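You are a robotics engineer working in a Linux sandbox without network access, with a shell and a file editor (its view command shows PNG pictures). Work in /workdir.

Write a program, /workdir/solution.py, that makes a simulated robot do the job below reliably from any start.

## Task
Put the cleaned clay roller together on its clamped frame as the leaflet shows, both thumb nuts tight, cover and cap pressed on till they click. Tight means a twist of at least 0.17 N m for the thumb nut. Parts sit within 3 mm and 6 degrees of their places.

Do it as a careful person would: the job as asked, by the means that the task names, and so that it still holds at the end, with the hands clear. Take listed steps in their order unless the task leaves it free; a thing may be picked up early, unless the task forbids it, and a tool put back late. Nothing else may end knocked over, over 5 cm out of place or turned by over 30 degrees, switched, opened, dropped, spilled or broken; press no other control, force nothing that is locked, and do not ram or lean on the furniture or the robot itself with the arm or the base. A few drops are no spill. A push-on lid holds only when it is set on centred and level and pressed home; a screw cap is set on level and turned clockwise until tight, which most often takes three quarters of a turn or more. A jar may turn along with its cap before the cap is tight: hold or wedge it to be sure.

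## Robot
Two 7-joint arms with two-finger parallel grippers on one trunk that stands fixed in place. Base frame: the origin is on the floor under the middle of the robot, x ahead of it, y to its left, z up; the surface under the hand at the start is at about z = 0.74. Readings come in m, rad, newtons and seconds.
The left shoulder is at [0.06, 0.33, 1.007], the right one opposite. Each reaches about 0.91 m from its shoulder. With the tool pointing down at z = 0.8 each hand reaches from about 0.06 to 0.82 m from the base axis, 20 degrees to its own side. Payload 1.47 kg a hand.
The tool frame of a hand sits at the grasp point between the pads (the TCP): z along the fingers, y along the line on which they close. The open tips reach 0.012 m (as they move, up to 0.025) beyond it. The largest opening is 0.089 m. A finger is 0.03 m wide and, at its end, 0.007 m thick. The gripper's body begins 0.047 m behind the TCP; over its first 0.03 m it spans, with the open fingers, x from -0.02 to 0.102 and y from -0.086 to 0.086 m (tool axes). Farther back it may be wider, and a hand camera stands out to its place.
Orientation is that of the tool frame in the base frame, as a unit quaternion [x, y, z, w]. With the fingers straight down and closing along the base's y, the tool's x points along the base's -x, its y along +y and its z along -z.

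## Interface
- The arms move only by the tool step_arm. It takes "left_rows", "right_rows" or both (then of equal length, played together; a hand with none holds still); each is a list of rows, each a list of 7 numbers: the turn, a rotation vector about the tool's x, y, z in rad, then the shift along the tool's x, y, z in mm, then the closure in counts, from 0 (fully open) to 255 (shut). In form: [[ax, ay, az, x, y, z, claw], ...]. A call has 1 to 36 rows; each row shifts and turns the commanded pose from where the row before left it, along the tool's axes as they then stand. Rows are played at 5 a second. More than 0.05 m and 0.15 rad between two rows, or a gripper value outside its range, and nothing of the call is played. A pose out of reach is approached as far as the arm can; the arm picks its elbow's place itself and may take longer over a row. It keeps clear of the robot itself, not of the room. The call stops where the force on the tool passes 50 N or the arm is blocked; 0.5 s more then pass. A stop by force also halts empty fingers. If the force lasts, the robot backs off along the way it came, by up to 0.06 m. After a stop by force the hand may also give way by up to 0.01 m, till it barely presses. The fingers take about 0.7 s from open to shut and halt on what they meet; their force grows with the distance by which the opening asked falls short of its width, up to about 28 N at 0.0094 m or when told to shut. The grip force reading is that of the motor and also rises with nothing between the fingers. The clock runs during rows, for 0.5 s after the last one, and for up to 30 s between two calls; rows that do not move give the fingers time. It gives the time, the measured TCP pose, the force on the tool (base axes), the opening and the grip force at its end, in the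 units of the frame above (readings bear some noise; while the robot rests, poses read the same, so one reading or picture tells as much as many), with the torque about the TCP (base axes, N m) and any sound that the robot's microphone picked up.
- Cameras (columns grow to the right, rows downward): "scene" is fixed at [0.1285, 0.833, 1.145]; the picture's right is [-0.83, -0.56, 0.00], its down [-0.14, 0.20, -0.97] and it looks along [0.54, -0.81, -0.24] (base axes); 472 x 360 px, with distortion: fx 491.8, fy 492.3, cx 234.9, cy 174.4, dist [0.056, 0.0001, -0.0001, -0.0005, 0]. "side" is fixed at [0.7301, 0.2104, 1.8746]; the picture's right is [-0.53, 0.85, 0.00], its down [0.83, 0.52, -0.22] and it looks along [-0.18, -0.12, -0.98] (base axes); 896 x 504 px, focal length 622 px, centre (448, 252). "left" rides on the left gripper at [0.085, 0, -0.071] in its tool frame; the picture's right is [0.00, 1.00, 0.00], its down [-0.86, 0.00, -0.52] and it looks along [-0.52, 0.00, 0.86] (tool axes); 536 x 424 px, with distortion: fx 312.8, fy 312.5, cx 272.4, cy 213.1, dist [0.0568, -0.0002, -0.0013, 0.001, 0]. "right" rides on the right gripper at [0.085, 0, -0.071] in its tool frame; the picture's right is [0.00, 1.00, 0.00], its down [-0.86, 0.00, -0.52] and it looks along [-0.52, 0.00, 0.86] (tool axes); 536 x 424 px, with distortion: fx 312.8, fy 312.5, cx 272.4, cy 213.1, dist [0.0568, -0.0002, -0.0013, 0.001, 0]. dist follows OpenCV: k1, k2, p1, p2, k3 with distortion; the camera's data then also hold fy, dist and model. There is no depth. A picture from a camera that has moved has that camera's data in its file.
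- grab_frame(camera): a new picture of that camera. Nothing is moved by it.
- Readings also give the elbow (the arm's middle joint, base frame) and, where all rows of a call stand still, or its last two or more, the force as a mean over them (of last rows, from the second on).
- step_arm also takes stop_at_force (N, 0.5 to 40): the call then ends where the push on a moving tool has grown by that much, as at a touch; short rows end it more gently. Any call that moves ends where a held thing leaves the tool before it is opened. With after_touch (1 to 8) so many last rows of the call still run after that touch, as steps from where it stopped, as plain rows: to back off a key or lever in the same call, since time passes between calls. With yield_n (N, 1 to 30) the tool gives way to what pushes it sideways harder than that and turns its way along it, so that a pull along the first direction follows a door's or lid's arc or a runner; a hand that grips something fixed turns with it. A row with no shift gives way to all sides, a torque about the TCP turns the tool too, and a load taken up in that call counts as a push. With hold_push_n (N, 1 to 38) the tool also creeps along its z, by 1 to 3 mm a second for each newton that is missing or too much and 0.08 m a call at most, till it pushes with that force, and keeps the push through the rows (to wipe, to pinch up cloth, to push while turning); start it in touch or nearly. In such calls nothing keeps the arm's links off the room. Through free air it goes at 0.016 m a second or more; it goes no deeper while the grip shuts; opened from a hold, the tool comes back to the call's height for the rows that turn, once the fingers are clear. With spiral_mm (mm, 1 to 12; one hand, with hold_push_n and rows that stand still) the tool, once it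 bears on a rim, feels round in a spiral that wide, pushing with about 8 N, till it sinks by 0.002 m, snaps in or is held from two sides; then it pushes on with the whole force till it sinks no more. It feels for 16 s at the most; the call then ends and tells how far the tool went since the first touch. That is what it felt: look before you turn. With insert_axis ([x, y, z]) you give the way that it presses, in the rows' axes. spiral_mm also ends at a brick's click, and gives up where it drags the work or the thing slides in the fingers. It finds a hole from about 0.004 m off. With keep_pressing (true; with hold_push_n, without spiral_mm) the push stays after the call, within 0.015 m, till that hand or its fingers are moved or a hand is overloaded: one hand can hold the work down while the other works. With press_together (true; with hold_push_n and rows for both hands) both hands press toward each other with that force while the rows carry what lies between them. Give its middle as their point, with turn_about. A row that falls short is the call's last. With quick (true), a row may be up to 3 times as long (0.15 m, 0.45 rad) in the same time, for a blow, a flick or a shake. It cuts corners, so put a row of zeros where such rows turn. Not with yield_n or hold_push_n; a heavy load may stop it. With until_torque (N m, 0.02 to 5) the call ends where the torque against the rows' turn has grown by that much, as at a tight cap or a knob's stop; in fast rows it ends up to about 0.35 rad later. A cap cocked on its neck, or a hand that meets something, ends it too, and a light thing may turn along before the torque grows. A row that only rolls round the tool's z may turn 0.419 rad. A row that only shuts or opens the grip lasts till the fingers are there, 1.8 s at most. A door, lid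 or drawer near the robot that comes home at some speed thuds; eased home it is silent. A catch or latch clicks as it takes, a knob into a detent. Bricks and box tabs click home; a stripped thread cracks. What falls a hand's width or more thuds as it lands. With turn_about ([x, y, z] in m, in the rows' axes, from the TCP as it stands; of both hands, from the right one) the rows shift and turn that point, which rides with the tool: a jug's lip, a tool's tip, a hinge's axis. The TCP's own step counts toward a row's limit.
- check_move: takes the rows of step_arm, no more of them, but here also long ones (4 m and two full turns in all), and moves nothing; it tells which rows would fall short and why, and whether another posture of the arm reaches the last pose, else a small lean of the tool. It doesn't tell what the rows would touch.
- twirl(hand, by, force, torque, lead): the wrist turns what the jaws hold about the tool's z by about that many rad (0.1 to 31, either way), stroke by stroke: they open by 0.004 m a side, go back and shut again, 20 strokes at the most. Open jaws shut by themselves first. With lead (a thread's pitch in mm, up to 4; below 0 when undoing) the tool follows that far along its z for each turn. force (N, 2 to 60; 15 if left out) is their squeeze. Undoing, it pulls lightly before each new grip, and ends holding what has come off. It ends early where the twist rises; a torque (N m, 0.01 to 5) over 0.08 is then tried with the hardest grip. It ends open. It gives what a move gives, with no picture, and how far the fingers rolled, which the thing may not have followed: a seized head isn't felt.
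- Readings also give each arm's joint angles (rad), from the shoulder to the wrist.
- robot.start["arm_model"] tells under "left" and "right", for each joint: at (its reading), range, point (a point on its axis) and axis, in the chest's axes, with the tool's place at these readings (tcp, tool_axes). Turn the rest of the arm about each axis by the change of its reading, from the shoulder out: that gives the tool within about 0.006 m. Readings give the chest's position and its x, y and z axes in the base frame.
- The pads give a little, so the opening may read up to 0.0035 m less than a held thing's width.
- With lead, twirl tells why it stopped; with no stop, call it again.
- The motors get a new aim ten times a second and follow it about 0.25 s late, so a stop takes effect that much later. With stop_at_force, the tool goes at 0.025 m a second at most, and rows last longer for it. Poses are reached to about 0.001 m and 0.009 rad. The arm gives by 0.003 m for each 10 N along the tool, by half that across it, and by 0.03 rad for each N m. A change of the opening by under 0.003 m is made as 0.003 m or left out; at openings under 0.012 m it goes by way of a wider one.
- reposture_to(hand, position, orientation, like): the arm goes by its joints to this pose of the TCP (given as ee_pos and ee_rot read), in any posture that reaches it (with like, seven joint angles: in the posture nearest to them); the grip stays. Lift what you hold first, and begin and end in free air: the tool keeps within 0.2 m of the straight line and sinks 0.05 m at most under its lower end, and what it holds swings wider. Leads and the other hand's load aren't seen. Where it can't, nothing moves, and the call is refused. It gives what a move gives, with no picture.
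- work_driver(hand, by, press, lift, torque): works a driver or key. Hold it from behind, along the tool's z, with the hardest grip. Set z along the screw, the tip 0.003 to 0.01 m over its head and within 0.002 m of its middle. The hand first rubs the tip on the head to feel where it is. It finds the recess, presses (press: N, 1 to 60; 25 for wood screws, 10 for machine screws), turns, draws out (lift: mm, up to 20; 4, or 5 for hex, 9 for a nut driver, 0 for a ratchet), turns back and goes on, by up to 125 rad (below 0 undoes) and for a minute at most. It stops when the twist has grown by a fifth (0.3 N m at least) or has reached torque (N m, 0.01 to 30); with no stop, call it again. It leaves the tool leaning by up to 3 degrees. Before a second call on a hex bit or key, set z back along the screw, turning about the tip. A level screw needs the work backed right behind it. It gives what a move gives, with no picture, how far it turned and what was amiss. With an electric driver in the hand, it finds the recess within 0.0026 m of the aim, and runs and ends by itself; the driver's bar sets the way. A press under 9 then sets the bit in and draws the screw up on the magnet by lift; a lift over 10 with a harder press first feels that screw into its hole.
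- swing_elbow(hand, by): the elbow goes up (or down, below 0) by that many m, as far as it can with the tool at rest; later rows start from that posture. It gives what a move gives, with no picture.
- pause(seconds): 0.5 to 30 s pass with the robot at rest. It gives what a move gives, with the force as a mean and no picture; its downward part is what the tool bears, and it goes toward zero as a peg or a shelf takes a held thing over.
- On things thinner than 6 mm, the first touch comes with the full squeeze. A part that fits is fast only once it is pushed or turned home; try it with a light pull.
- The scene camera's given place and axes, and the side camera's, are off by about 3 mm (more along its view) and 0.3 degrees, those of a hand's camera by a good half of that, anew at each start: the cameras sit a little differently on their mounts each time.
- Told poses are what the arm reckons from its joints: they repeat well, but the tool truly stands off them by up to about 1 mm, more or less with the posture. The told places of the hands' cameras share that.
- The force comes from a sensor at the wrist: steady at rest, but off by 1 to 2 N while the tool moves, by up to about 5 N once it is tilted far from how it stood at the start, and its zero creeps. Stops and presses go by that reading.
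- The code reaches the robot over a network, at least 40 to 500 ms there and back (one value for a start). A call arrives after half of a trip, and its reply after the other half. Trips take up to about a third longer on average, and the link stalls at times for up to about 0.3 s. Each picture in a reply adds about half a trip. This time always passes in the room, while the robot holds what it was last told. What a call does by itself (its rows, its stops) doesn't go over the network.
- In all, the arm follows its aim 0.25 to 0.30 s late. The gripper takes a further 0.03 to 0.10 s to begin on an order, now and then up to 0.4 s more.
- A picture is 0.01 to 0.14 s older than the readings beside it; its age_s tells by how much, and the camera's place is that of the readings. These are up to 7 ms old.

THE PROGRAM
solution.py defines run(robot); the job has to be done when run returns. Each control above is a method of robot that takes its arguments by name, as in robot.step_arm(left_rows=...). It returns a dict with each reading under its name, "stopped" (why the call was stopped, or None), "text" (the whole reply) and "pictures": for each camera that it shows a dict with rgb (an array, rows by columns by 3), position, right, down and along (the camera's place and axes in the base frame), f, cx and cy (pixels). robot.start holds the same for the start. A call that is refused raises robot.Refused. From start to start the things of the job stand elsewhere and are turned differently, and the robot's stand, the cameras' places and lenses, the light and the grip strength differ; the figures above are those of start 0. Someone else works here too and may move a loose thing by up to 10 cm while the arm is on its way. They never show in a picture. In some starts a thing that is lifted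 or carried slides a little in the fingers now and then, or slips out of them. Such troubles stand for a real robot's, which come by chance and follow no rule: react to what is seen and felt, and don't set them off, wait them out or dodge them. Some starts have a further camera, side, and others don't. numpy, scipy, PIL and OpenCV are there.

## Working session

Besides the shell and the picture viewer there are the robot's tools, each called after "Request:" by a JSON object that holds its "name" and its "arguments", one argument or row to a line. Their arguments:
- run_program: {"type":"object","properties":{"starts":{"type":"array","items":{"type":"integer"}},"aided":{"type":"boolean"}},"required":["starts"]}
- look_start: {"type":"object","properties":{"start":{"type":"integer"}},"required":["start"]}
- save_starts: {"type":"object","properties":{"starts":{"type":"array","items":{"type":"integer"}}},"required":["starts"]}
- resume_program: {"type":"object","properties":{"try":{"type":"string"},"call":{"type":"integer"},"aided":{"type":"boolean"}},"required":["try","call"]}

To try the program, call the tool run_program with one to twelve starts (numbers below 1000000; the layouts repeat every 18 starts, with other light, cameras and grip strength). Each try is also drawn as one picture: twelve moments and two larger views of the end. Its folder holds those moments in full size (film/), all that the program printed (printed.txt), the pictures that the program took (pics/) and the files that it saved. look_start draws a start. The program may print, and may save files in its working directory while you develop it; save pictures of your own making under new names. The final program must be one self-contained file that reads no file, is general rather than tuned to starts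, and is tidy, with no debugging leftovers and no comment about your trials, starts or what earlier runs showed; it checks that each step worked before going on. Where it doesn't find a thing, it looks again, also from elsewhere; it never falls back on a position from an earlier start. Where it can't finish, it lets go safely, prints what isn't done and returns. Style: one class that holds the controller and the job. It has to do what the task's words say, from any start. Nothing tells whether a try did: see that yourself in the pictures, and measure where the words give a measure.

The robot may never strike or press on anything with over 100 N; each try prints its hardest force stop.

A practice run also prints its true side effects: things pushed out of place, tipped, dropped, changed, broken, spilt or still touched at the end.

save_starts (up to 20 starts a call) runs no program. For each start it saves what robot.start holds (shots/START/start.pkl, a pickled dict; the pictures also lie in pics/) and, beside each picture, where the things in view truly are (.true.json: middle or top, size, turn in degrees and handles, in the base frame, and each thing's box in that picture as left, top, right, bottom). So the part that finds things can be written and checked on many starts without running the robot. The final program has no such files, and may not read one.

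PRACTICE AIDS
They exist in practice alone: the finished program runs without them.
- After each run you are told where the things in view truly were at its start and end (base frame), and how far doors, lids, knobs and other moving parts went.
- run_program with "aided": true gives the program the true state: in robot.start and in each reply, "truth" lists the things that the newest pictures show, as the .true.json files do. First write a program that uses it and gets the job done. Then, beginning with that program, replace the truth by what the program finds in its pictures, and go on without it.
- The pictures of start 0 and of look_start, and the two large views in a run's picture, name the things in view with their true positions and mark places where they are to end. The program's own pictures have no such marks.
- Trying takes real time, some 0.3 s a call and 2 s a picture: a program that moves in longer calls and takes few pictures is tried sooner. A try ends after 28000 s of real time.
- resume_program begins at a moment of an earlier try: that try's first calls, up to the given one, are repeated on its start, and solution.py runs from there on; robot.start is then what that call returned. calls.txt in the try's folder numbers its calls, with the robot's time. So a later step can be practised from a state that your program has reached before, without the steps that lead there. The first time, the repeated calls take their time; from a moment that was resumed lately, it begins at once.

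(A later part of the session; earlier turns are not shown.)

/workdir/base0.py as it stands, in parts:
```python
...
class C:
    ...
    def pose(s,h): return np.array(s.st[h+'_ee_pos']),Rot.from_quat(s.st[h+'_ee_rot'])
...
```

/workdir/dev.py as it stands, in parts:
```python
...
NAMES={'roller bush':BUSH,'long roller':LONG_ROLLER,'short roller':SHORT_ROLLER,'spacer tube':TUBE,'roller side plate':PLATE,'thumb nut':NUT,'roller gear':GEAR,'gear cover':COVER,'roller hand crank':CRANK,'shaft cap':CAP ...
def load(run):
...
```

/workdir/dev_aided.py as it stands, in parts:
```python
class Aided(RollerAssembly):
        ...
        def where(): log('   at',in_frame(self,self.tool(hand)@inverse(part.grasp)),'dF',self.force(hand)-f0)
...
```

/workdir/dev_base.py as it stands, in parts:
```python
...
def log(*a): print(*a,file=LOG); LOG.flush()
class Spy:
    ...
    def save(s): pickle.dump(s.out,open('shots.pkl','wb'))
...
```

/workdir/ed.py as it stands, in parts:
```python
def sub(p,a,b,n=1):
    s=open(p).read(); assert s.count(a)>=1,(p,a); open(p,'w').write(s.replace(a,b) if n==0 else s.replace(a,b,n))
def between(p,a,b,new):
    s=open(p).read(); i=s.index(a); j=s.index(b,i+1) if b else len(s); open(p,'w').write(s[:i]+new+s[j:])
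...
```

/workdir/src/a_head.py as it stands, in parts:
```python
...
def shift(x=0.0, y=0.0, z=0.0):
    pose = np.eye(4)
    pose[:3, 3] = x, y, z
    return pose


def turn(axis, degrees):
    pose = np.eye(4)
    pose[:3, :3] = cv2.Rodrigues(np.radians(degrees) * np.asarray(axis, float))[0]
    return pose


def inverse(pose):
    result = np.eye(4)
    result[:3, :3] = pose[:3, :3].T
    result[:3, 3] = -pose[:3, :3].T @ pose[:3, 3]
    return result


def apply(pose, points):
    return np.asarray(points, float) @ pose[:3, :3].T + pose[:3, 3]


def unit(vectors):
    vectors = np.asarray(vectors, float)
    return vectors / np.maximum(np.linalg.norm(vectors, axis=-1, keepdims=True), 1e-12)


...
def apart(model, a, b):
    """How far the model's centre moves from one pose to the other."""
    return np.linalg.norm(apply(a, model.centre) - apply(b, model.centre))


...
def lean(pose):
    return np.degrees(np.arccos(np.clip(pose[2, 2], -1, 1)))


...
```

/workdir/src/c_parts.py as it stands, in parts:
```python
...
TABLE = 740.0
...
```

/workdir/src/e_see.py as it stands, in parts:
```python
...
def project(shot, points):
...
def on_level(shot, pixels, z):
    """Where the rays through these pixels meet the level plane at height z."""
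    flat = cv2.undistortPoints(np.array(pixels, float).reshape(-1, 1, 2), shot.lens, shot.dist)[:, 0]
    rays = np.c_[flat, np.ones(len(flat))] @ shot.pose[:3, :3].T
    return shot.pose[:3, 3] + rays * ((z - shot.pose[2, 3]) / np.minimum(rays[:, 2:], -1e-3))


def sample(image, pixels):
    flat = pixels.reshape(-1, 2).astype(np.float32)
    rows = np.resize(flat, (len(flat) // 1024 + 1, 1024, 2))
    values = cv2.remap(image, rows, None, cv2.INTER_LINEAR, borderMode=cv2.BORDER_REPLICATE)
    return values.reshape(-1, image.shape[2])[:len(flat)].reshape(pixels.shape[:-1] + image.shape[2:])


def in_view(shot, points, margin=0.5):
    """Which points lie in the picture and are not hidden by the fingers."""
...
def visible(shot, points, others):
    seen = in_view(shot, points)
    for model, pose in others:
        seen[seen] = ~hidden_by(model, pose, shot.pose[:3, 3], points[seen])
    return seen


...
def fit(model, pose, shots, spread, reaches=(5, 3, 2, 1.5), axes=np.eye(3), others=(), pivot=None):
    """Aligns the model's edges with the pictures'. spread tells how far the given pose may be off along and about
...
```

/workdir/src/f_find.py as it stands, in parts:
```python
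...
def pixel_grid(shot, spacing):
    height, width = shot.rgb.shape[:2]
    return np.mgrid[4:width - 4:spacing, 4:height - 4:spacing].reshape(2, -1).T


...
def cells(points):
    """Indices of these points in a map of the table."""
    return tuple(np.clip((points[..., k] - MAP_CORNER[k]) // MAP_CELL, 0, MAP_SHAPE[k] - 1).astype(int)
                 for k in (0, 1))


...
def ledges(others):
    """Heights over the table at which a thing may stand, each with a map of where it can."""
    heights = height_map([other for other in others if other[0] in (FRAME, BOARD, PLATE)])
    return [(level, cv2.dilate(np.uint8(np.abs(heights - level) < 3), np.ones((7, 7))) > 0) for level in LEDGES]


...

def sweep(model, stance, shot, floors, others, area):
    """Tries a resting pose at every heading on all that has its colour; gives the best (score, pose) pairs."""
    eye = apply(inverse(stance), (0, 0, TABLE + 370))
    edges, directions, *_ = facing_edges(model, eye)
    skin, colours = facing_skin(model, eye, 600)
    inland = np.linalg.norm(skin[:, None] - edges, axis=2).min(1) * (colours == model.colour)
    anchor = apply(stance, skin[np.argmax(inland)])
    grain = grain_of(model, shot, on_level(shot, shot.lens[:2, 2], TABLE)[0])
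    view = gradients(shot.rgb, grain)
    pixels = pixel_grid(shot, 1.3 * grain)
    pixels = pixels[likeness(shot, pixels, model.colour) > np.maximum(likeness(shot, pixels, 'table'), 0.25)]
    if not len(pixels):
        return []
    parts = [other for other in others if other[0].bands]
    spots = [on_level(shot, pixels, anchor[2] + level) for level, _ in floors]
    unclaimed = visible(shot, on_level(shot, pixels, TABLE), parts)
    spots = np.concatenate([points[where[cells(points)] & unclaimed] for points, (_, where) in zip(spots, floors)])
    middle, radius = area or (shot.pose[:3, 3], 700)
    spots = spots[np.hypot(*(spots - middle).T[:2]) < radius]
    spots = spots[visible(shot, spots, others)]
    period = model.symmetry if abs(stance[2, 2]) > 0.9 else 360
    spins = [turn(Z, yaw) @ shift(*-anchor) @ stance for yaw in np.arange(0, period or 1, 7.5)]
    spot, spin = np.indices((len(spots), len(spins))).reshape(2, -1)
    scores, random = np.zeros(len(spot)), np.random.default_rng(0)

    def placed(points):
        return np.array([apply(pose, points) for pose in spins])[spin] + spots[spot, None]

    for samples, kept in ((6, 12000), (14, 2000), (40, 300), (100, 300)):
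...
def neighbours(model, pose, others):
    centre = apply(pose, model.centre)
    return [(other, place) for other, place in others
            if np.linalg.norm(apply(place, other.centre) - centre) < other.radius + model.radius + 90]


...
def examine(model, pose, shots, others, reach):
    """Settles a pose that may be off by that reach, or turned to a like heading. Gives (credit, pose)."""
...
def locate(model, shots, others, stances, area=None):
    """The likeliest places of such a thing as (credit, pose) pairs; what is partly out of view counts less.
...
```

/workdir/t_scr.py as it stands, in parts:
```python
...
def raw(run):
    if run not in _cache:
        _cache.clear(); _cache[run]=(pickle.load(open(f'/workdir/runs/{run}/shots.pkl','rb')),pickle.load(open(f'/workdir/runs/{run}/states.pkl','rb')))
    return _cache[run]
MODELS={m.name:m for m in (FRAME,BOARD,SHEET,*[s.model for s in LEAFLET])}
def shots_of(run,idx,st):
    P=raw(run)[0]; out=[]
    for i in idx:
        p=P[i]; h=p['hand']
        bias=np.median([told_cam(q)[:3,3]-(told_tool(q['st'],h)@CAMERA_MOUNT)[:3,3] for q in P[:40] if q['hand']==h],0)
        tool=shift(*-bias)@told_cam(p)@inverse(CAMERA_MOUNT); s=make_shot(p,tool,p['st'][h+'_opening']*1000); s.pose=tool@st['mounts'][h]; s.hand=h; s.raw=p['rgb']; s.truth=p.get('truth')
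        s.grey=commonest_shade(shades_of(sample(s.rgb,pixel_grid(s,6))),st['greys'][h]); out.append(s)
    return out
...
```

View /tmp/v.png

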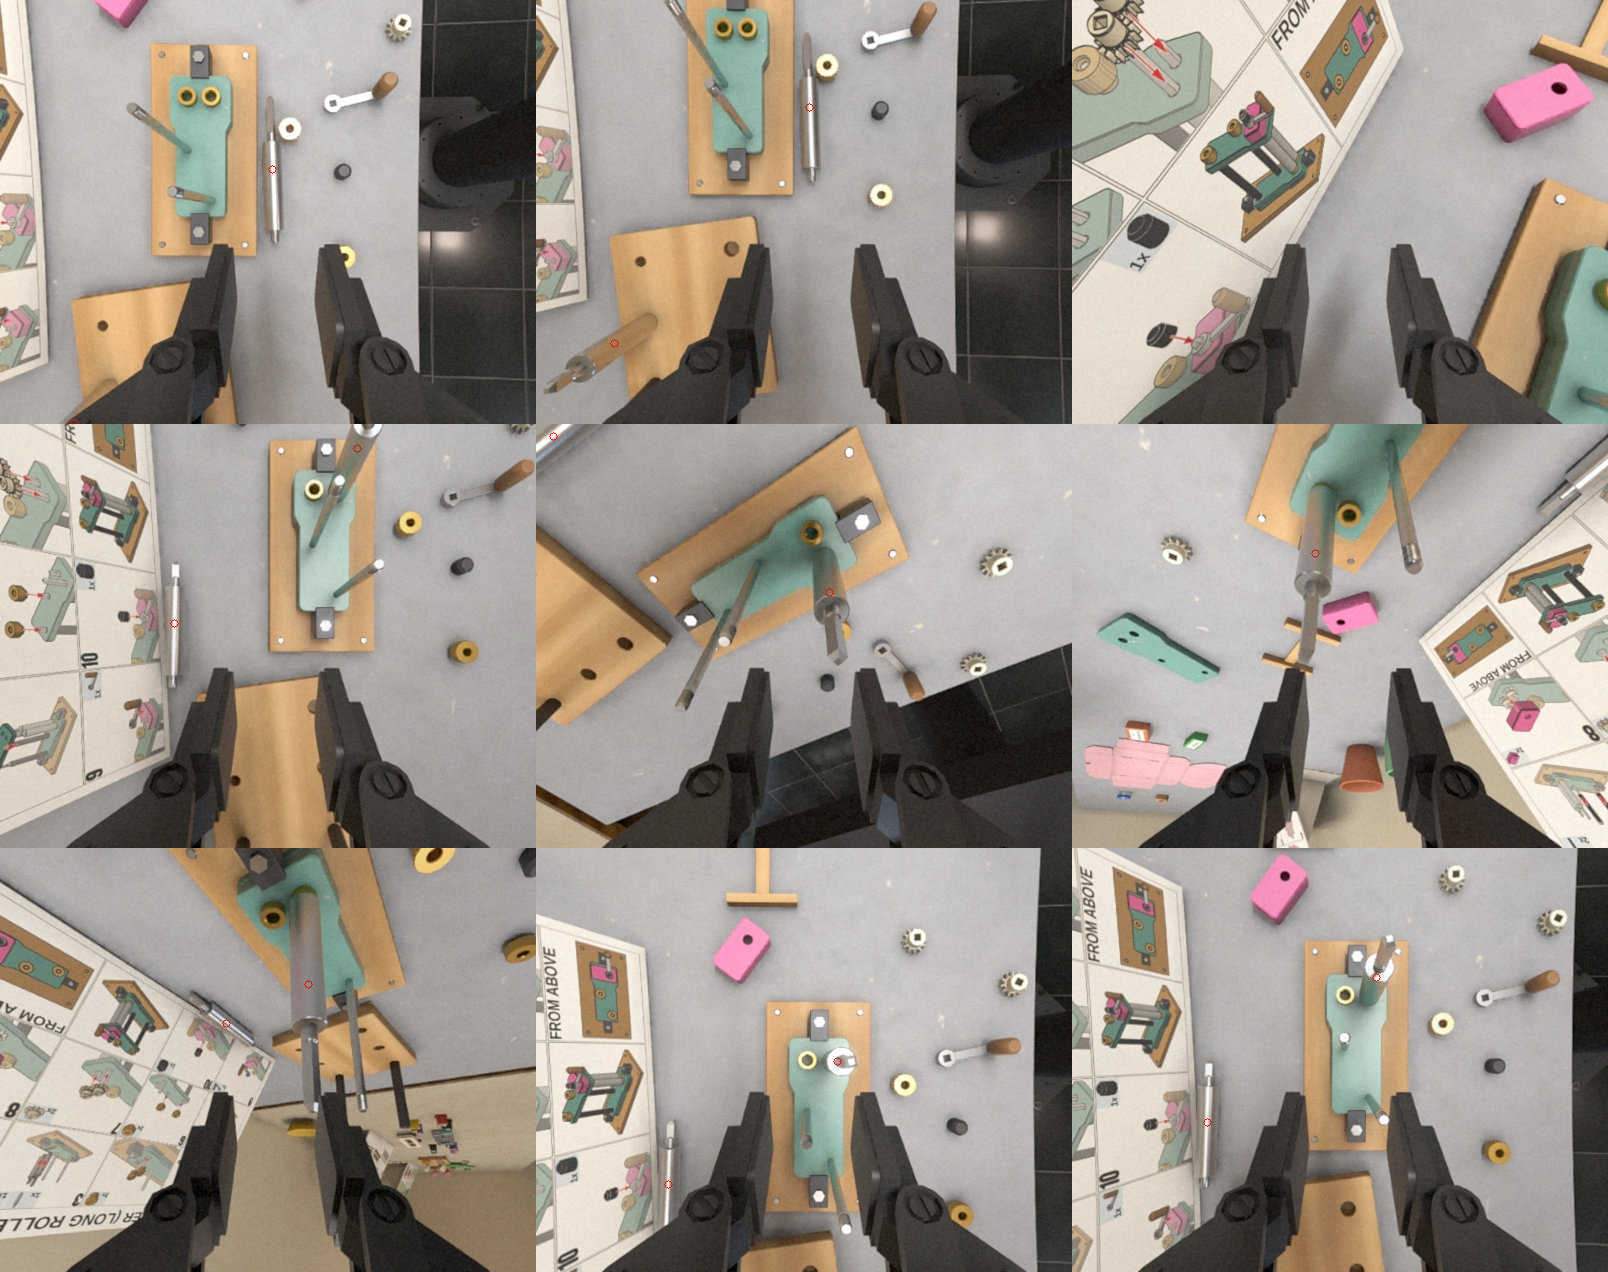

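```bash
cd /workdir && export OMP_NUM_THREADS=1; cat > mk_ly.py <<'E'
# collects pictures of rollers lying at rest, with true poses, into ly.pkl
from t_scr import *
out=[]
for run in ['019_start43','019_start49','019_start50','019_start52','013_start10','013_start17','018_start114']:
    if not os.path.exists(f'runs/{run}/states.pkl'): print('no states',run); continue
    P,ST=raw(run); groups={}
    for i,p in enumerate(P):
        for t in p.get('truth') or []:
            if t['name'] in('long roller','short roller') and t['tilt']==90 and abs(t['centre'][2]-0.751)<0.002:
                groups.setdefault((t['name'],tuple(np.round(np.array(t['centre'])*1000)),t['yaw']),[]).append(i)
    for (name,c,yaw),idx in groups.items():
        M=NAMES[name]; items=[]
        for i in idx:
            adv=max(k for k,st in enumerate(ST) if st['shot']<=i); st=ST[adv]
            s=shots_of(run,[i],st)[0]
            if s.opening<25 : continue
            poses=[shift(*c)@turn(Z,yaw+a)@turn(X,90)@shift(*-M.centre) for a in (0,180)]
            if in_view(s,apply(poses[0],M.coarse)).mean()<0.6: continue
            others=[(MODELS[n],p) for k,(n,p,z) in enumerate(st['things']) if n!=M.name and z not in('lost','held')]
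            sc=[]
            for q in poses:
                best=max((fit(M,q@turn(Z,r),[s],(1,1,.5,.5,.5,.5),others=neighbours(M,q,others)) for r in (0,30,60)),key=lambda a:a[1]); sc.append(best[1])
            items.append((i,adv,sc,s.pose[2,3]-TABLE,-s.pose[2,2]))
        if not items: continue
        k=int(np.argmax(np.sum([it[2] for it in items],0)))
        print(run,name,c,yaw,len(items),np.mean([it[2] for it in items],0).round(2),flush=True)
        out.append(dict(run=run,model=M.name,pose=poses[k],shots=[(it[0],it[1],it[3],it[4]) for it in items]))
pickle.dump(out,open('ly.pkl','wb'))
E
time python3 mk_ly.py
```

```text
019_start43 long roller (np.float64(424.0), np.float64(46.0), np.float64(751.0)) 180.0 25 [0.37 0.57]
019_start49 short roller (np.float64(714.0), np.float64(227.0), np.float64(751.0)) 173.0 16 [0.42 0.55]
019_start49 long roller (np.float64(474.0), np.float64(-157.0), np.float64(751.0)) 180.0 12 [0.29 0.54]
019_start49 long roller (np.float64(475.0), np.float64(-157.0), np.float64(751.0)) -180.0 13 [0.28 0.52]
019_start49 long roller (np.float64(424.0), np.float64(-567.0), np.float64(751.0)) -123.0 5 [0.29 0.49]
019_start50 long roller (np.float64(567.0), np.float64(116.0), np.float64(751.0)) -178.0 46 [0.4  0.55]
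019_start50 long roller (np.float64(500.0), np.float64(333.0), np.float64(751.0)) 0.0 5 [0.53 0.26]
019_start50 short roller (np.float64(813.0), np.float64(184.0), np.float64(751.0)) -1.0 14 [0.44 0.33]
019_start52 long roller (np.float64(483.0), np.float64(-224.0), np.float64(751.0)) -36.0 8 [0.52 0.28]
019_start52 long roller (np.float64(740.0), np.float64(-316.0), np.float64(751.0)) -57.0 9 [0.39 0.61]
019_start52 long roller (np.float64(537.0), np.float64(-445.0), np.float64(751.0)) -180.0 5 [0.26 0.52]
019_start52 long roller (np.float64(542.0), np.float64(-444.0), np.float64(751.0)) -180.0 5 [0.28 0.54]
019_start52 long roller (np.float64(536.0), np.float64(-444.0), np.float64(751.0)) -180.0 5 [0.33 0.64]
019_start52 long roller (np.float64(540.0), np.float64(-442.0), np.float64(751.0)) -179.0 5 [0.33 0.63]
019_start52 long roller (np.float64(530.0), np.float64(-436.0), np.float64(751.0)) -178.0 5 [0.34 0.56]
019_start52 short roller (np.float64(584.0), np.float64(-370.0), np.float64(751.0)) -28.0 9 [0.57 0.36]
019_start52 short roller (np.float64(581.0), np.float64(-375.0), np.float64(751.0)) -28.0 5 [0.61 0.38]
019_start52 short roller (np.float64(576.0), np.float64(-371.0), np.float64(751.0)) -27.0 20 [0.57 0.4 ]
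019_start52 short roller (np.float64(569.0), np.float64(-380.0), np.float64(751.0)) -27.0 10 [0.6  0.39]
019_start52 short roller (np.float64(568.0), np.float64(-387.0), np.float64(751.0)) -28.0 5 [0.57 0.33]
no states 013_start10
no states 013_start17
real	0m26.585s
user	0m26.221s
sys	0m0.324s
```

```bash
cd /workdir && export OMP_NUM_THREADS=1; cat > t_ly.py <<'E'
# t_ly.py K [N]: locate on single overview pictures of lying rollers
from t_scr import *
D=pickle.load(open('ly.pkl','rb')); N=int(sys.argv[2]) if len(sys.argv)>2 else 3; n=0
for d in D:
    M=MODELS[d['model']]; ST=raw(d['run'])[1]
    ov=[x for x in d['shots'] if x[2]>340 and x[3]>0.97]
    for i,adv,*_ in ov[::max(len(ov)//N,1)][:N]:
        n+=1
        if n%2!=int(sys.argv[1]): continue
        st=ST[adv]; s=shots_of(d['run'],[i],st); t0=time.time()
        others=[(MODELS[n_],p) for n_,p,z in st['things'] if n_!=M.name and z not in('lost','held')]
        found=sorted(locate(M,s,others,M.stances),key=lambda a:-a[0])
        good=lambda p:apart(M,p,d['pose'])<5 and p[:3,2]@d['pose'][:3,2]>0.98
        near=lambda p:apart(M,p,d['pose'])<45 and abs(p[:3,2]@d['pose'][:3,2])>0.97
        print(d['run'][4:],i,M.name[:5],'OK  ' if found and good(found[0][1]) else 'near' if found and near(found[0][1]) else 'BAD ',f"true {examine(M,d['pose'],s,others,0)[0]:.2f} |",*[f"{sc:.2f}{'*' if good(p) else '~' if near(p) else apply(p,M.centre).round()[:2]}" for sc,p in found[:5]],f'{time.time()-t0:.0f}s',flush=True)
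E
(python3 t_ly.py 0 5 > /tmp/a.txt & python3 t_ly.py 1 5 > /tmp/b.txt; wait); cat /tmp/a.txt /tmp/b.txt | sort
```

```text
start43 46 long  OK   true 0.49 | 0.46* 1s
start43 50 long  OK   true 0.39 | 0.40* 0.06[261. 210.] 1s
start43 51 long  near true 0.47 | 0.18~ 0.10[264. 297.] 0.05[311. 300.] 0.04[317. 302.] 1s
start43 52 long  BAD  true 0.41 | 0.16[419.  42.] 0.14[ 688. -196.] 0.08[264. 126.] 0.06[312. 129.] 1s
start43 89 long  BAD  true 0.44 | 0.19[419.  44.] 0.11[ 695. -196.] 1s
start49 102 long  BAD  true 0.32 | 0.21[ 449. -169.] 0.20[ 455. -182.] 0.11[ 447. -146.] 0.11[ 438. -204.] 0s
start49 103 long  BAD  true 0.31 | 0.11[438. -96.] 0.07[ 443. -195.] 0.05~ 0.04[ 434. -132.] 0s
start49 104 long  BAD  true 0.45 | 0.00[369. 243.] 0s
start49 105 long  near true 0.40 | 0.19~ 0.18~ 0.16[ 461. -326.] 0.09[ 397. -334.] 0s
start49 120 long  near true 0.38 | 0.21~ 0.09[ 338. -313.] 0.07[ 366. -615.] 0.05[ 360. -761.] 0s
start49 122 long  BAD  true 0.28 | 0.21[ 338. -291.] 0.17~ 0.06[ 366. -629.] 0.00[ 356. -695.] 0s
start49 123 long  near true 0.52 | 0.44~ 0.09[ 339. -471.] 0.00[ 354. -914.] 0s
start49 127 long  near true 0.52 | 0.17~ 0.15[ 399. -524.] 0.12~ 0.00[ 772. -608.] 0s
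start49 128 long  near true 0.36 | 0.19~ 0.18[ 360. -614.] 0.12[ 360. -726.] 0.07[ 621. -663.] 0s
start49 28 short BAD  true 0.35 | 0.22[747.  50.] 0.15[836. 403.] 0.05[725. 322.] 0.00[783.  -5.] 1s
start49 33 short BAD  true 0.63 | 0.13[760.  42.] 0.09[700. 223.] 0s
start49 39 short OK   true 0.43 | 0.23* 0.03[830. 413.] 1s
start49 56 short near true 0.36 | 0.28~ 0.25[749.  50.] 1s
start49 85 long  BAD  true 0.35 | 0.14[ 439. -147.] 0.14[ 445. -188.] 0.13[ 446. -159.] 0.10[ 464. -162.] 0s
start49 86 long  BAD  true 0.28 | 0.11[ 443. -147.] 0.09[439. -96.] 0.09[ 443. -194.] 0.04~ 0s
start49 87 long  BAD  true 0.51 | 0.18[679.  45.] 0.16[343. -11.] 0.14[351.  23.] 0.00[369. 242.] 0s
start49 88 long  near true 0.40 | 0.24~ 0.09[ 459. -328.] 0s
start50 105 long  BAD  true 0.44 | 0.27[389. -38.] 0.21[665. 222.] 0.21[568. 145.] 0.06[709. 224.] 1s
start50 133 short BAD  true 0.38 | 0.26[853. -12.] 0.15[796. 189.] 0.14[794. 187.] 1s
start50 138 short BAD  true 0.36 | 0.27[614. 269.] 1s
start50 140 short near true 0.38 | 0.35~ 0.20[821.  60.] 1s
start50 194 short BAD  true 0.41 | 0.13[830.  56.] 1s
start50 204 short near true 0.44 | 0.27~ 0.14[794. 210.] 0.12[749. 382.] 1s
start50 23 long  BAD  true 0.48 | 0.16[785. 301.] 0.11[530. 262.] 1s
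start50 35 long  near true 0.49 | 0.33~ 0.29[841.  70.] 0.13[771. 360.] 1s
start50 50 long  BAD  true 0.51 | 0.12[718. 152.] 0.09[715. 162.] 1s
start50 75 long  BAD  true 0.51 | 0.10[713. 145.] 1s
start52 102 short BAD  true 0.58 | 0.37[ 834. -296.] 0.13[ 953. -372.] 0.07[ 990. -375.] 0s
start52 106 short BAD  true 0.55 | 0.52[ 835. -296.] 0.41[ 957. -354.] 0.16[ 614. -381.] 0.07[ 966. -549.] 0s
start52 107 short near true 0.54 | 0.26~ 0.26[ 876. -419.] 0.13[ 601. -385.] 0s
start52 131 short BAD  true 0.38 | 0.28[ 822. -299.] 0.14[ 577. -346.] 1s
start52 132 short BAD  true 0.40 | 0.27[ 827. -300.] 0.17* 0.10[ 645. -389.] 0.02[ 717. -330.] 1s
start52 150 short BAD  true 0.54 | 0.12[ 615. -378.] 0.05[1018. -379.] 0.02[ 979. -563.] 0s
start52 151 short near true 0.51 | 0.24~ 0.04~ 0.01[ 875. -419.] 1s
start52 152 short BAD  true 0.63 | 0.33[ 819. -301.] 0.32[ 820. -313.] 0.12[ 890. -374.] 0s
start52 25 long  BAD  true 0.37 | 0.22[577.   4.] 0.21[ 510. -161.] 0.18[577.   8.] 0.12[ 479. -274.] 1s
start52 26 long  near true 0.35 | 0.22~ 0.17[ 454. -279.] 0.07[ 455. -231.] 1s
start52 27 long  BAD  true 0.51 | 0.21[ 521. -226.] 0.17[ 338. -133.] 0.15[277. -96.] 0.11[588. -18.] 1s
start52 39 long  BAD  true 0.47 | 0.40[ 817. -287.] 0.16[569.   5.] 0.08[ 673. -260.] 0.04[ 621. -327.] 1s
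start52 98 short BAD  true 0.34 | 0.35[ 829. -311.] 0.10[ 572. -320.] 0.06[ 598. -351.] 0.02[ 727. -269.] 1s
```

```bash
cd /workdir && export OMP_NUM_THREADS=1; python3 - <<'E'
from t_scr import *
D=pickle.load(open('ly.pkl','rb')); ims=[]
for d in D:
    M=MODELS[d['model']]; ST=raw(d['run'])[1]
    sh=d['shots']
    for i,adv,h,dn in sh[::max(len(sh)//4,1)][:4]:
        s=shots_of(d['run'],[i],ST[adv])[0]; P=d['pose']
        ax=P[:3,2]; c=apply(P,(0,0,64)); side=unit(np.cross(ax,s.pose[:3,3]-c))
        a,b=np.meshgrid(np.arange(-90,120,1.),np.arange(-30,30,1.)); pts=c+a[...,None]*ax+b[...,None]*side
        im=sample(s.raw.astype(np.float32),project(s,pts)).astype(np.uint8); im=cv2.resize(im,None,fx=1.25,fy=1.25,interpolation=cv2.INTER_CUBIC)
        cv2.putText(im,f"{d['run'][-2:]} {i} h{h:.0f}",(2,9),0,0.32,(255,255,0),1); ims.append(im)
while len(ims)%6: ims.append(np.zeros_like(ims[0]))
Image.fromarray(np.vstack([np.hstack(ims[k:k+6]) for k in range(0,len(ims),6)])).save('/tmp/v.png')
E
```

```text
(no output)
```

View /tmp/v.png

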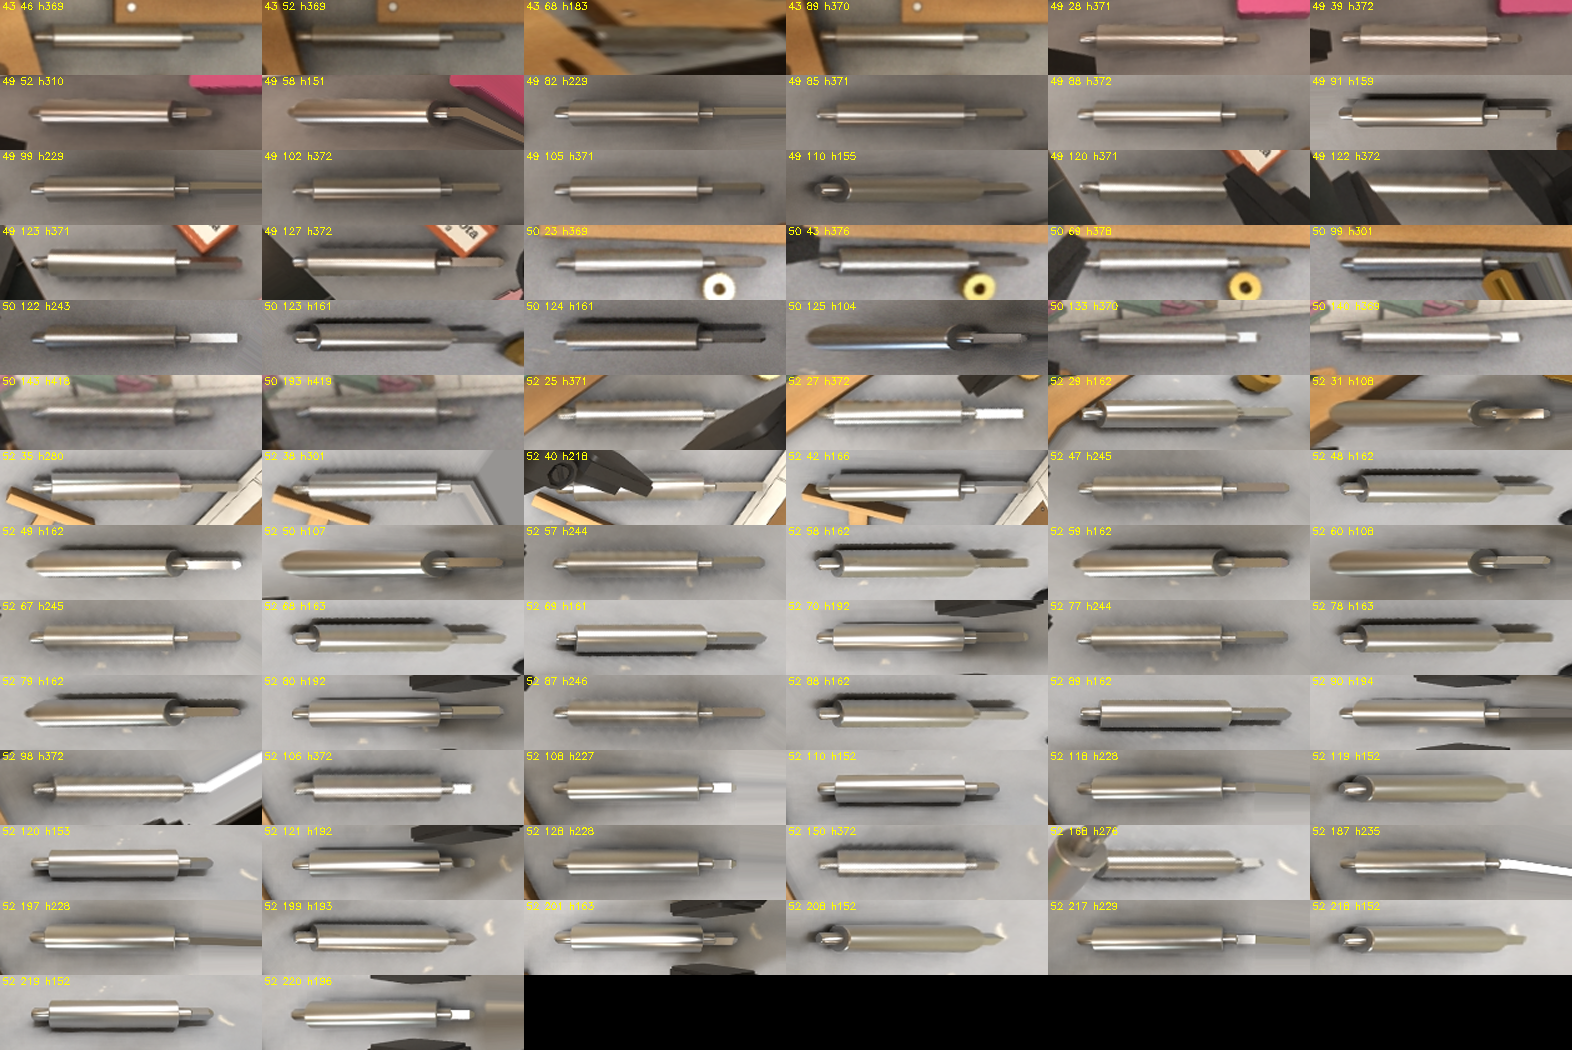

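```bash
cd /workdir && export OMP_NUM_THREADS=1; cp -r src src_bak019; cat ed.py; python3 - <<'E'
from ed import *
sub(f,'''    if not len(pixels):
        return []
    parts = [other for other in others if other[0].bands]
    spots = [on_level(shot, pixels, anchor[2] + level) for level, _ in floors]
    unclaimed = visible(shot, on_level(shot, pixels, TABLE), parts)
    spots = np.concatenate([points[where[cells(points)] & unclaimed] for points, (_, where) in zip(spots, floors)])
    middle, radius = area or (shot.pose[:3, 3], 700)
    spots = spots[np.hypot(*(spots - middle).T[:2]) < radius]
    spots = spots[visible(shot, spots, others)]
''','''    spots = open_spots(shot, pixels, anchor[2], floors, others, area)
''')
sub(f,'''def sweep(model, stance''','''def open_spots(shot, pixels, z, floors, others, area):
    """Where these pixels' rays reach that height over a floor, as far as no known thing is in the way."""
    if not len(pixels):
        return np.zeros((0, 3))
    spots = [on_level(shot, pixels, z + level) for level, _ in floors]
    unclaimed = visible(shot, on_level(shot, pixels, TABLE), [other for other in others if other[0].bands])
    spots = np.concatenate([points[where[cells(points)] & unclaimed] for points, (_, where) in zip(spots, floors)])
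    middle, radius = area or (shot.pose[:3, 3], 700)
    spots = spots[np.hypot(*(spots - middle).T[:2]) < radius]
    return spots[visible(shot, spots, others)]


def streaks(model, stance, shot, floors, others, area):
    """A roller on its side shines in a streak between darker flanks; gives the best (score, pose) pairs by that."""
    light = np.log(shot.rgb.min(2) + 6)
    pixels = pixel_grid(shot, 3)
    glint = sample(cv2.morphologyEx(light, cv2.MORPH_TOPHAT, np.ones((31, 31)))[..., None], pixels)[:, 0]
    spots = open_spots(shot, pixels[glint > 0.25], TABLE + 17, floors, others, area)
    spins = np.array([turn(Z, yaw) @ turn(X, 90) for yaw in range(0, 180, 3)])
    spot, spin = np.indices((len(spots), len(spins))).reshape(2, -1)
    for samples, kept in ((3, 6000), (21, 300)):
        grid = np.array(list(itertools.product((0, -8.5, 8.5), [0], np.linspace(-48, 48, samples))))
        points = np.array([apply(pose, grid) for pose in spins])[spin] + spots[spot, None]
        middle, *flanks = np.split(sample(light[..., None], project(shot, points))[..., 0], 3, 1)
        scores = np.clip(middle - np.max(flanks, 0), -0.2, 0.4).mean(1)
        best = np.argsort(-scores)[:kept]
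        scores, spot, spin = scores[best], spot[best], spin[best]
    found = [(score, shift(*spots[i] - 6 * Z) @ spins[k] @ shift(z=-64)) for score, i, k in zip(scores, spot, spin)]
    return [(score, pose @ shift(z=64) @ turn(Y, yaw) @ shift(z=-64))
            for score, pose in distinct(model, found, 2) for yaw in (0, 180)]


def sweep(model, stance''')
E
cat > /tmp/t1.py <<'E'
from t_scr import *
D=pickle.load(open('ly.pkl','rb')); N=5; n=0
for d in D:
    M=MODELS[d['model']]; ST=raw(d['run'])[1]
    ov=[x for x in d['shots'] if x[2]>340 and x[3]>0.97]
    for i,adv,*_ in ov[::max(len(ov)//N,1)][:N]:
        st=ST[adv]; s=shots_of(d['run'],[i],st); t0=time.time()
        others=[(MODELS[n_],p) for n_,p,z in st['things'] if n_!=M.name and z not in('lost','held')]
        found=streaks(M,None,s[0],ledges(others),others,None)
        def err(p):
            e=inverse(d['pose'])@p; c=apply(e,(0,0,64))-(0,0,64); return f'{c.round()} {lean(e):.0f}'
        print(d['run'][4:],i,*[f'{sc:.2f} {err(p)} |' for sc,p in found if p[:3,2]@d['pose'][:3,2]>0],f'{time.time()-t0:.1f}s',flush=True)
E
PYTHONPATH=.:$PYTHONPATH python3 /tmp/t1.py
```

```text
def sub(p,a,b,n=1):
    s=open(p).read(); assert s.count(a)>=1,(p,a); open(p,'w').write(s.replace(a,b) if n==0 else s.replace(a,b,n))
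def between(p,a,b,new):
    s=open(p).read(); i=s.index(a); j=s.index(b,i+1) if b else len(s); open(p,'w').write(s[:i]+new+s[j:])
c='src/c_parts.py'; d='src/d_hand.py'; e='src/e_see.py'; f='src/f_find.py'; m='src/m_move.py'; h='src/p_handle.py'; n='src/n_look.py'; o='src/o_plan.py'; q='src/q_job.py'
start43 46 0.40 [ 2.  0. -2.] 0 | 0.40 [-181.    0.  124.] 0 | 0.2s
start43 50 0.40 [ 0.  0. -3.] 0 | 0.40 [ 0. -0.  4.] 3 | 0.2s
start43 51 0.40 [ 0.  0. -0.] 0 | 0.39 [ 0. -0.  3.] 3 | 0.1s
start43 52 0.40 [-179.    0.  -74.] 0 | 0.40 [-179.    0.  180.] 0 | 0.2s
start43 89 0.40 [-0.  0. -1.] 0 | 0.39 [-181.    0.  214.] 0 | 0.2s
start49 28 0.40 [-1. -0. -6.] 1 | 0.31 [-1. -0. 21.] 2 | 0.1s
start49 33 0.40 [-2. -0. -4.] 1 | 0.40 [ -5.   0. -29.] 7 | 0.1s
start49 39 0.40 [-1. -0.  7.] 1 | 0.37 [ -1.  -0. -21.] 1 | 0.2s
start49 56 0.40 [-2. -0.  4.] 1 | 0.31 [-2. -0. 31.] 1 | 0.1s
start49 85 0.40 [-2.  0. -0.] 0 | 0.38 [-162.    0. -297.] 0 | 0.2s
start49 86 0.40 [-2.  0. -0.] 0 | 0.40 [-201.   -0.    4.] 90 | 0.1s
start49 87 0.40 [-3.  0.  1.] 0 | 0.38 [-215.   -0.  -11.] 90 | 0.2s
start49 88 0.40 [-0.  0. -1.] 0 | 0.38 [-4. -0. -1.] 3 | 0.1s
start49 102 0.40 [-181.    0.   50.] 90 | 0.40 [-3.  0.  1.] 0 | 0.2s
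start49 103 0.40 [-3.  0.  2.] 0 | 0.38 [-196.    0.    3.] 90 | 0.1s
start49 104 0.40 [-2.  0. -0.] 0 | 0.40 [-216.    0.  -12.] 90 | 0.2s
start49 105 0.40 [-3.  0. -0.] 0 | 0.38 [-3. -0. -0.] 3 | 0.1s
start49 120 0.40 [ 2.  0. -2.] 0 | 0.39 [-203.    0. -224.] 33 | 0.1s
start49 122 0.40 [ 1.  0. 12.] 0 | 0.38 [   3.    0. -159.] 33 | 0.1s
start49 123 0.40 [0. 0. 1.] 3 | 0.35 [ -99.    0. -218.] 33 | 0.1s
start49 127 0.40 [ 3.  0. 13.] 0 | 0.35 [  3.   0. -18.] 3 | 0.1s
start49 128 0.40 [1. 0. 6.] 0 | 0.40 [-156.    0.  -58.] 33 | 0.1s
start50 23 0.40 [-1.  0.  2.] 1 | 0.39 [-232.    0.  168.] 88 | 0.2s
start50 35 0.40 [1. 0. 2.] 1 | 0.34 [102.  20.  83.] 4 | 0.1s
start50 50 0.40 [ -0.   0. -14.] 2 | 0.40 [ 0.  0. 34.] 1 | 0.1s
start50 75 0.40 [ -0.   0. -27.] 2 | 0.39 [-0.  0. 33.] 1 | 0.1s
start50 105 0.40 [-2.  0.  7.] 1 | 0.37 [-284.    0.  317.] 2 | 0.3s
start50 133 0.40 [-2.  0.  9.] 1 | 0.39 [-2. -0. -1.] 2 | 0.2s
start50 138 0.40 [ 0.  0. -0.] 1 | 0.39 [-2.  0. 26.] 1 | 0.1s
start50 140 0.40 [-3.  0. 14.] 1 | 0.38 [-2. -0. 24.] 2 | 0.1s
start50 194 0.40 [-1. -0. 23.] 2 | 0.40 [-1.  0.  3.] 1 | 0.1s
start50 204 0.40 [-2.  0. 25.] 1 | 0.40 [ 1.  0. -6.] 1 | 0.2s
start52 25 0.40 [-1. -0. -6.] 0 | 0.40 [-315.   -0.  -84.] 54 | 0.1s
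start52 26 0.40 [-2. -0. -4.] 0 | 0.40 [-385.    0.  -85.] 36 | 0.1s
start52 27 0.40 [-1. -0. 45.] 0 | 0.40 [-310.   -0.  -25.] 54 | 0.2s
start52 39 0.36 [ 6. -0. -1.] 0 | 0.28 [ 6. -0. 30.] 0 | 0.1s
start52 98 0.40 [-0. -0. -4.] 1 | 0.38 [-1. -0. 23.] 1 | 0.1s
start52 102 0.40 [ 0. -0.  0.] 1 | 0.36 [-1. -0. 28.] 1 | 0.1s
start52 106 0.40 [-1. -0. -0.] 1 | 0.35 [-0. -0. 30.] 1 | 0.1s
start52 107 0.40 [-0. -0.  2.] 1 | 0.35 [-1. -0. 28.] 1 | 0.2s
start52 131 0.37 [ -85.   30. -241.] 27 | 0.33 [  66.    0. -343.] 30 | 0.1s
start52 132 0.39 [-1. -0. -7.] 0 | 0.28 [ -1.  -0. -38.] 0 | 0.1s
start52 150 0.40 [-0. -0. -1.] 0 | 0.28 [ -0.  -0. -31.] 0 | 0.2s
start52 151 0.40 [-0. -0.  1.] 0 | 0.31 [  1.  -0. -26.] 0 | 0.2s
start52 152 0.40 [-0. -0.  0.] 0 | 0.27 [ -0.  -0. -30.] 0 | 0.1s
```

```bash
cd /workdir && export OMP_NUM_THREADS=1; python3 - <<'E'
from ed import *
between(f,'''    for samples, kept in ((3, 6000), (21, 300)):''','''    found = [(score, shift(*spots[i] - 6''','''    for along, kept in ((np.arange(-40, 41, 40), 6000), (np.arange(-78, 79, 4), 300)):
        grid = np.array(list(itertools.product((0, -8.5, 8.5), [0], along)))
        points = np.array([apply(pose, grid) for pose in spins])[spin] + spots[spot, None]
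        middle, *flanks = np.split(sample(light[..., None], project(shot, points))[..., 0], 3, 1)
        scores = np.tanh(2 * (middle - np.max(flanks, 0))) @ np.where(np.abs(along) < 50, 1, -0.7) / len(along)
        best = np.argsort(-scores)[:kept]
        scores, spot, spin = scores[best], spot[best], spin[best]
''')
E
PYTHONPATH=.:$PYTHONPATH python3 /tmp/t1.py
```

```text
start43 46 0.58 [-1.  0.  5.] 0 | 0.50 [ -1.  -0. -15.] 3 | 0.2s
start43 50 0.65 [ 0. -0.  4.] 3 | 0.64 [ 0. 12.  2.] 3 | 0.2s
start43 51 0.67 [ 0. 12. -1.] 3 | 0.64 [ 0. -0.  6.] 3 | 0.1s
start43 52 0.50 [-1.  0.  5.] 0 | 0.47 [ 3. -0. 15.] 3 | 0.2s
start43 89 0.53 [-0.  0. 13.] 0 | 0.52 [ -0.  -0. -11.] 3 | 0.2s
start49 28 0.51 [-2. -0. 11.] 2 | 0.40 [ -2.  -0. -43.] 4 | 0.1s
start49 33 0.63 [-2. -0. -1.] 2 | 0.59 [ -5.  -0. -29.] 2 | 0.1s
start49 39 0.56 [ -0.  -0. -14.] 1 | 0.52 [-1. -0. 13.] 2 | 0.2s
start49 56 0.51 [-2. -0.  8.] 2 | 0.35 [48.  0.  9.] 7 | 0.1s
start49 85 0.52 [-2. -0. -3.] 3 | 0.52 [-2.  0.  3.] 0 | 0.2s
start49 86 0.55 [-2.  0.  3.] 0 | 0.52 [-2. -0. -0.] 3 | 0.1s
start49 87 0.55 [0. 0. 4.] 0 | 0.42 [ 0. -0. 10.] 3 | 0.2s
start49 88 0.56 [-4.  0. 13.] 3 | 0.53 [-4. -0. -1.] 3 | 0.1s
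start49 102 0.43 [-3.  0. -2.] 0 | 0.39 [-3. -0. -2.] 3 | 0.2s
start49 103 0.52 [-3.  0. -1.] 0 | 0.43 [ 0. -0. 12.] 3 | 0.1s
start49 104 0.63 [-2.  0.  3.] 3 | 0.56 [-2. -0. -0.] 3 | 0.2s
start49 105 0.57 [-3.  0. 13.] 3 | 0.56 [-3. -0. -4.] 3 | 0.1s
start49 120 0.64 [-1.  0. -0.] 0 | 0.47 [-1.  0. 32.] 6 | 0.1s
start49 122 0.73 [0. 0. 5.] 3 | 0.43 [-1.  0. 34.] 3 | 0.1s
start49 123 0.65 [0. 0. 1.] 3 | 0.48 [ 1.  0. 32.] 6 | 0.1s
start49 127 0.59 [4. 0. 1.] 3 | 0.50 [  4.   0. -29.] 3 | 0.1s
start49 128 0.63 [2. 0. 1.] 3 | 0.41 [ 1.  0. 30.] 6 | 0.1s
start50 23 0.61 [-1.  0. -1.] 2 | 0.46 [ 1.  0. 29.] 2 | 0.2s
start50 35 0.63 [ 1.  0. 12.] 2 | 0.49 [ 1. -0.  5.] 5 | 0.1s
start50 50 0.52 [ 0.  0. 34.] 4 | 0.44 [ -0.   0. -14.] 4 | 0.1s
start50 75 0.53 [-0.  0. 33.] 4 | 0.44 [ -1.   0. -15.] 4 | 0.1s
start50 105 0.63 [-2.  0.  1.] 2 | 0.58 [-2. -0.  4.] 5 | 0.3s
start50 133 0.53 [ -2.  -0. -15.] 2 | 0.51 [-2.  0. 29.] 4 | 0.2s
start50 138 0.49 [ -0.   0. -10.] 1 | 0.48 [-2.  0. 30.] 4 | 0.2s
start50 140 0.54 [ 0.  0. -9.] 4 | 0.49 [ -3.  -0. -15.] 2 | 0.2s
start50 194 0.57 [-1.  0. -0.] 4 | 0.52 [-1. -0. -0.] 5 | 0.1s
start50 204 0.52 [ 1.  0. -6.] 4 | 0.51 [ -3.  -0. -12.] 2 | 0.2s
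start52 25 0.58 [ -1.  -0. -10.] 3 | 0.58 [-0. -0. 19.] 3 | 0.1s
start52 26 0.59 [ -1.  -0. -14.] 3 | 0.51 [-3. -0. 12.] 6 | 0.1s
start52 27 0.49 [-2. -0. 55.] 3 | 0.46 [-3. -0.  1.] 6 | 0.2s
start52 39 0.53 [ 4.  0. 14.] 3 | 0.31 [159.  -0. 184.] 66 | 0.1s
start52 98 0.48 [-2. -0.  1.] 2 | 0.43 [ -2.  -0. -29.] 4 | 0.2s
start52 102 0.47 [-1. -0. -3.] 2 | 0.42 [-1. -0. 28.] 4 | 0.2s
start52 106 0.46 [ 1. -0.  3.] 2 | 0.40 [-2. -0. 27.] 4 | 0.2s
start52 107 0.48 [-0. -0.  2.] 2 | 0.45 [ 1. -0. 31.] 2 | 0.2s
start52 131 0.47 [ -0.  -0. -24.] 0 | 0.43 [-113.   30. -210.] 33 | 0.1s
start52 132 0.66 [-1. -0. -7.] 0 | 0.35 [ -1.  -0. -38.] 3 | 0.2s
start52 150 0.55 [-0. -0. -1.] 3 | 0.36 [ -0.  -0. -31.] 3 | 0.2s
start52 151 0.57 [-0. -0.  1.] 3 | 0.36 [  1.  -0. -26.] 3 | 0.2s
start52 152 0.52 [-0. -0.  0.] 0 | 0.33 [-0. -0. 30.] 3 | 0.1s
```

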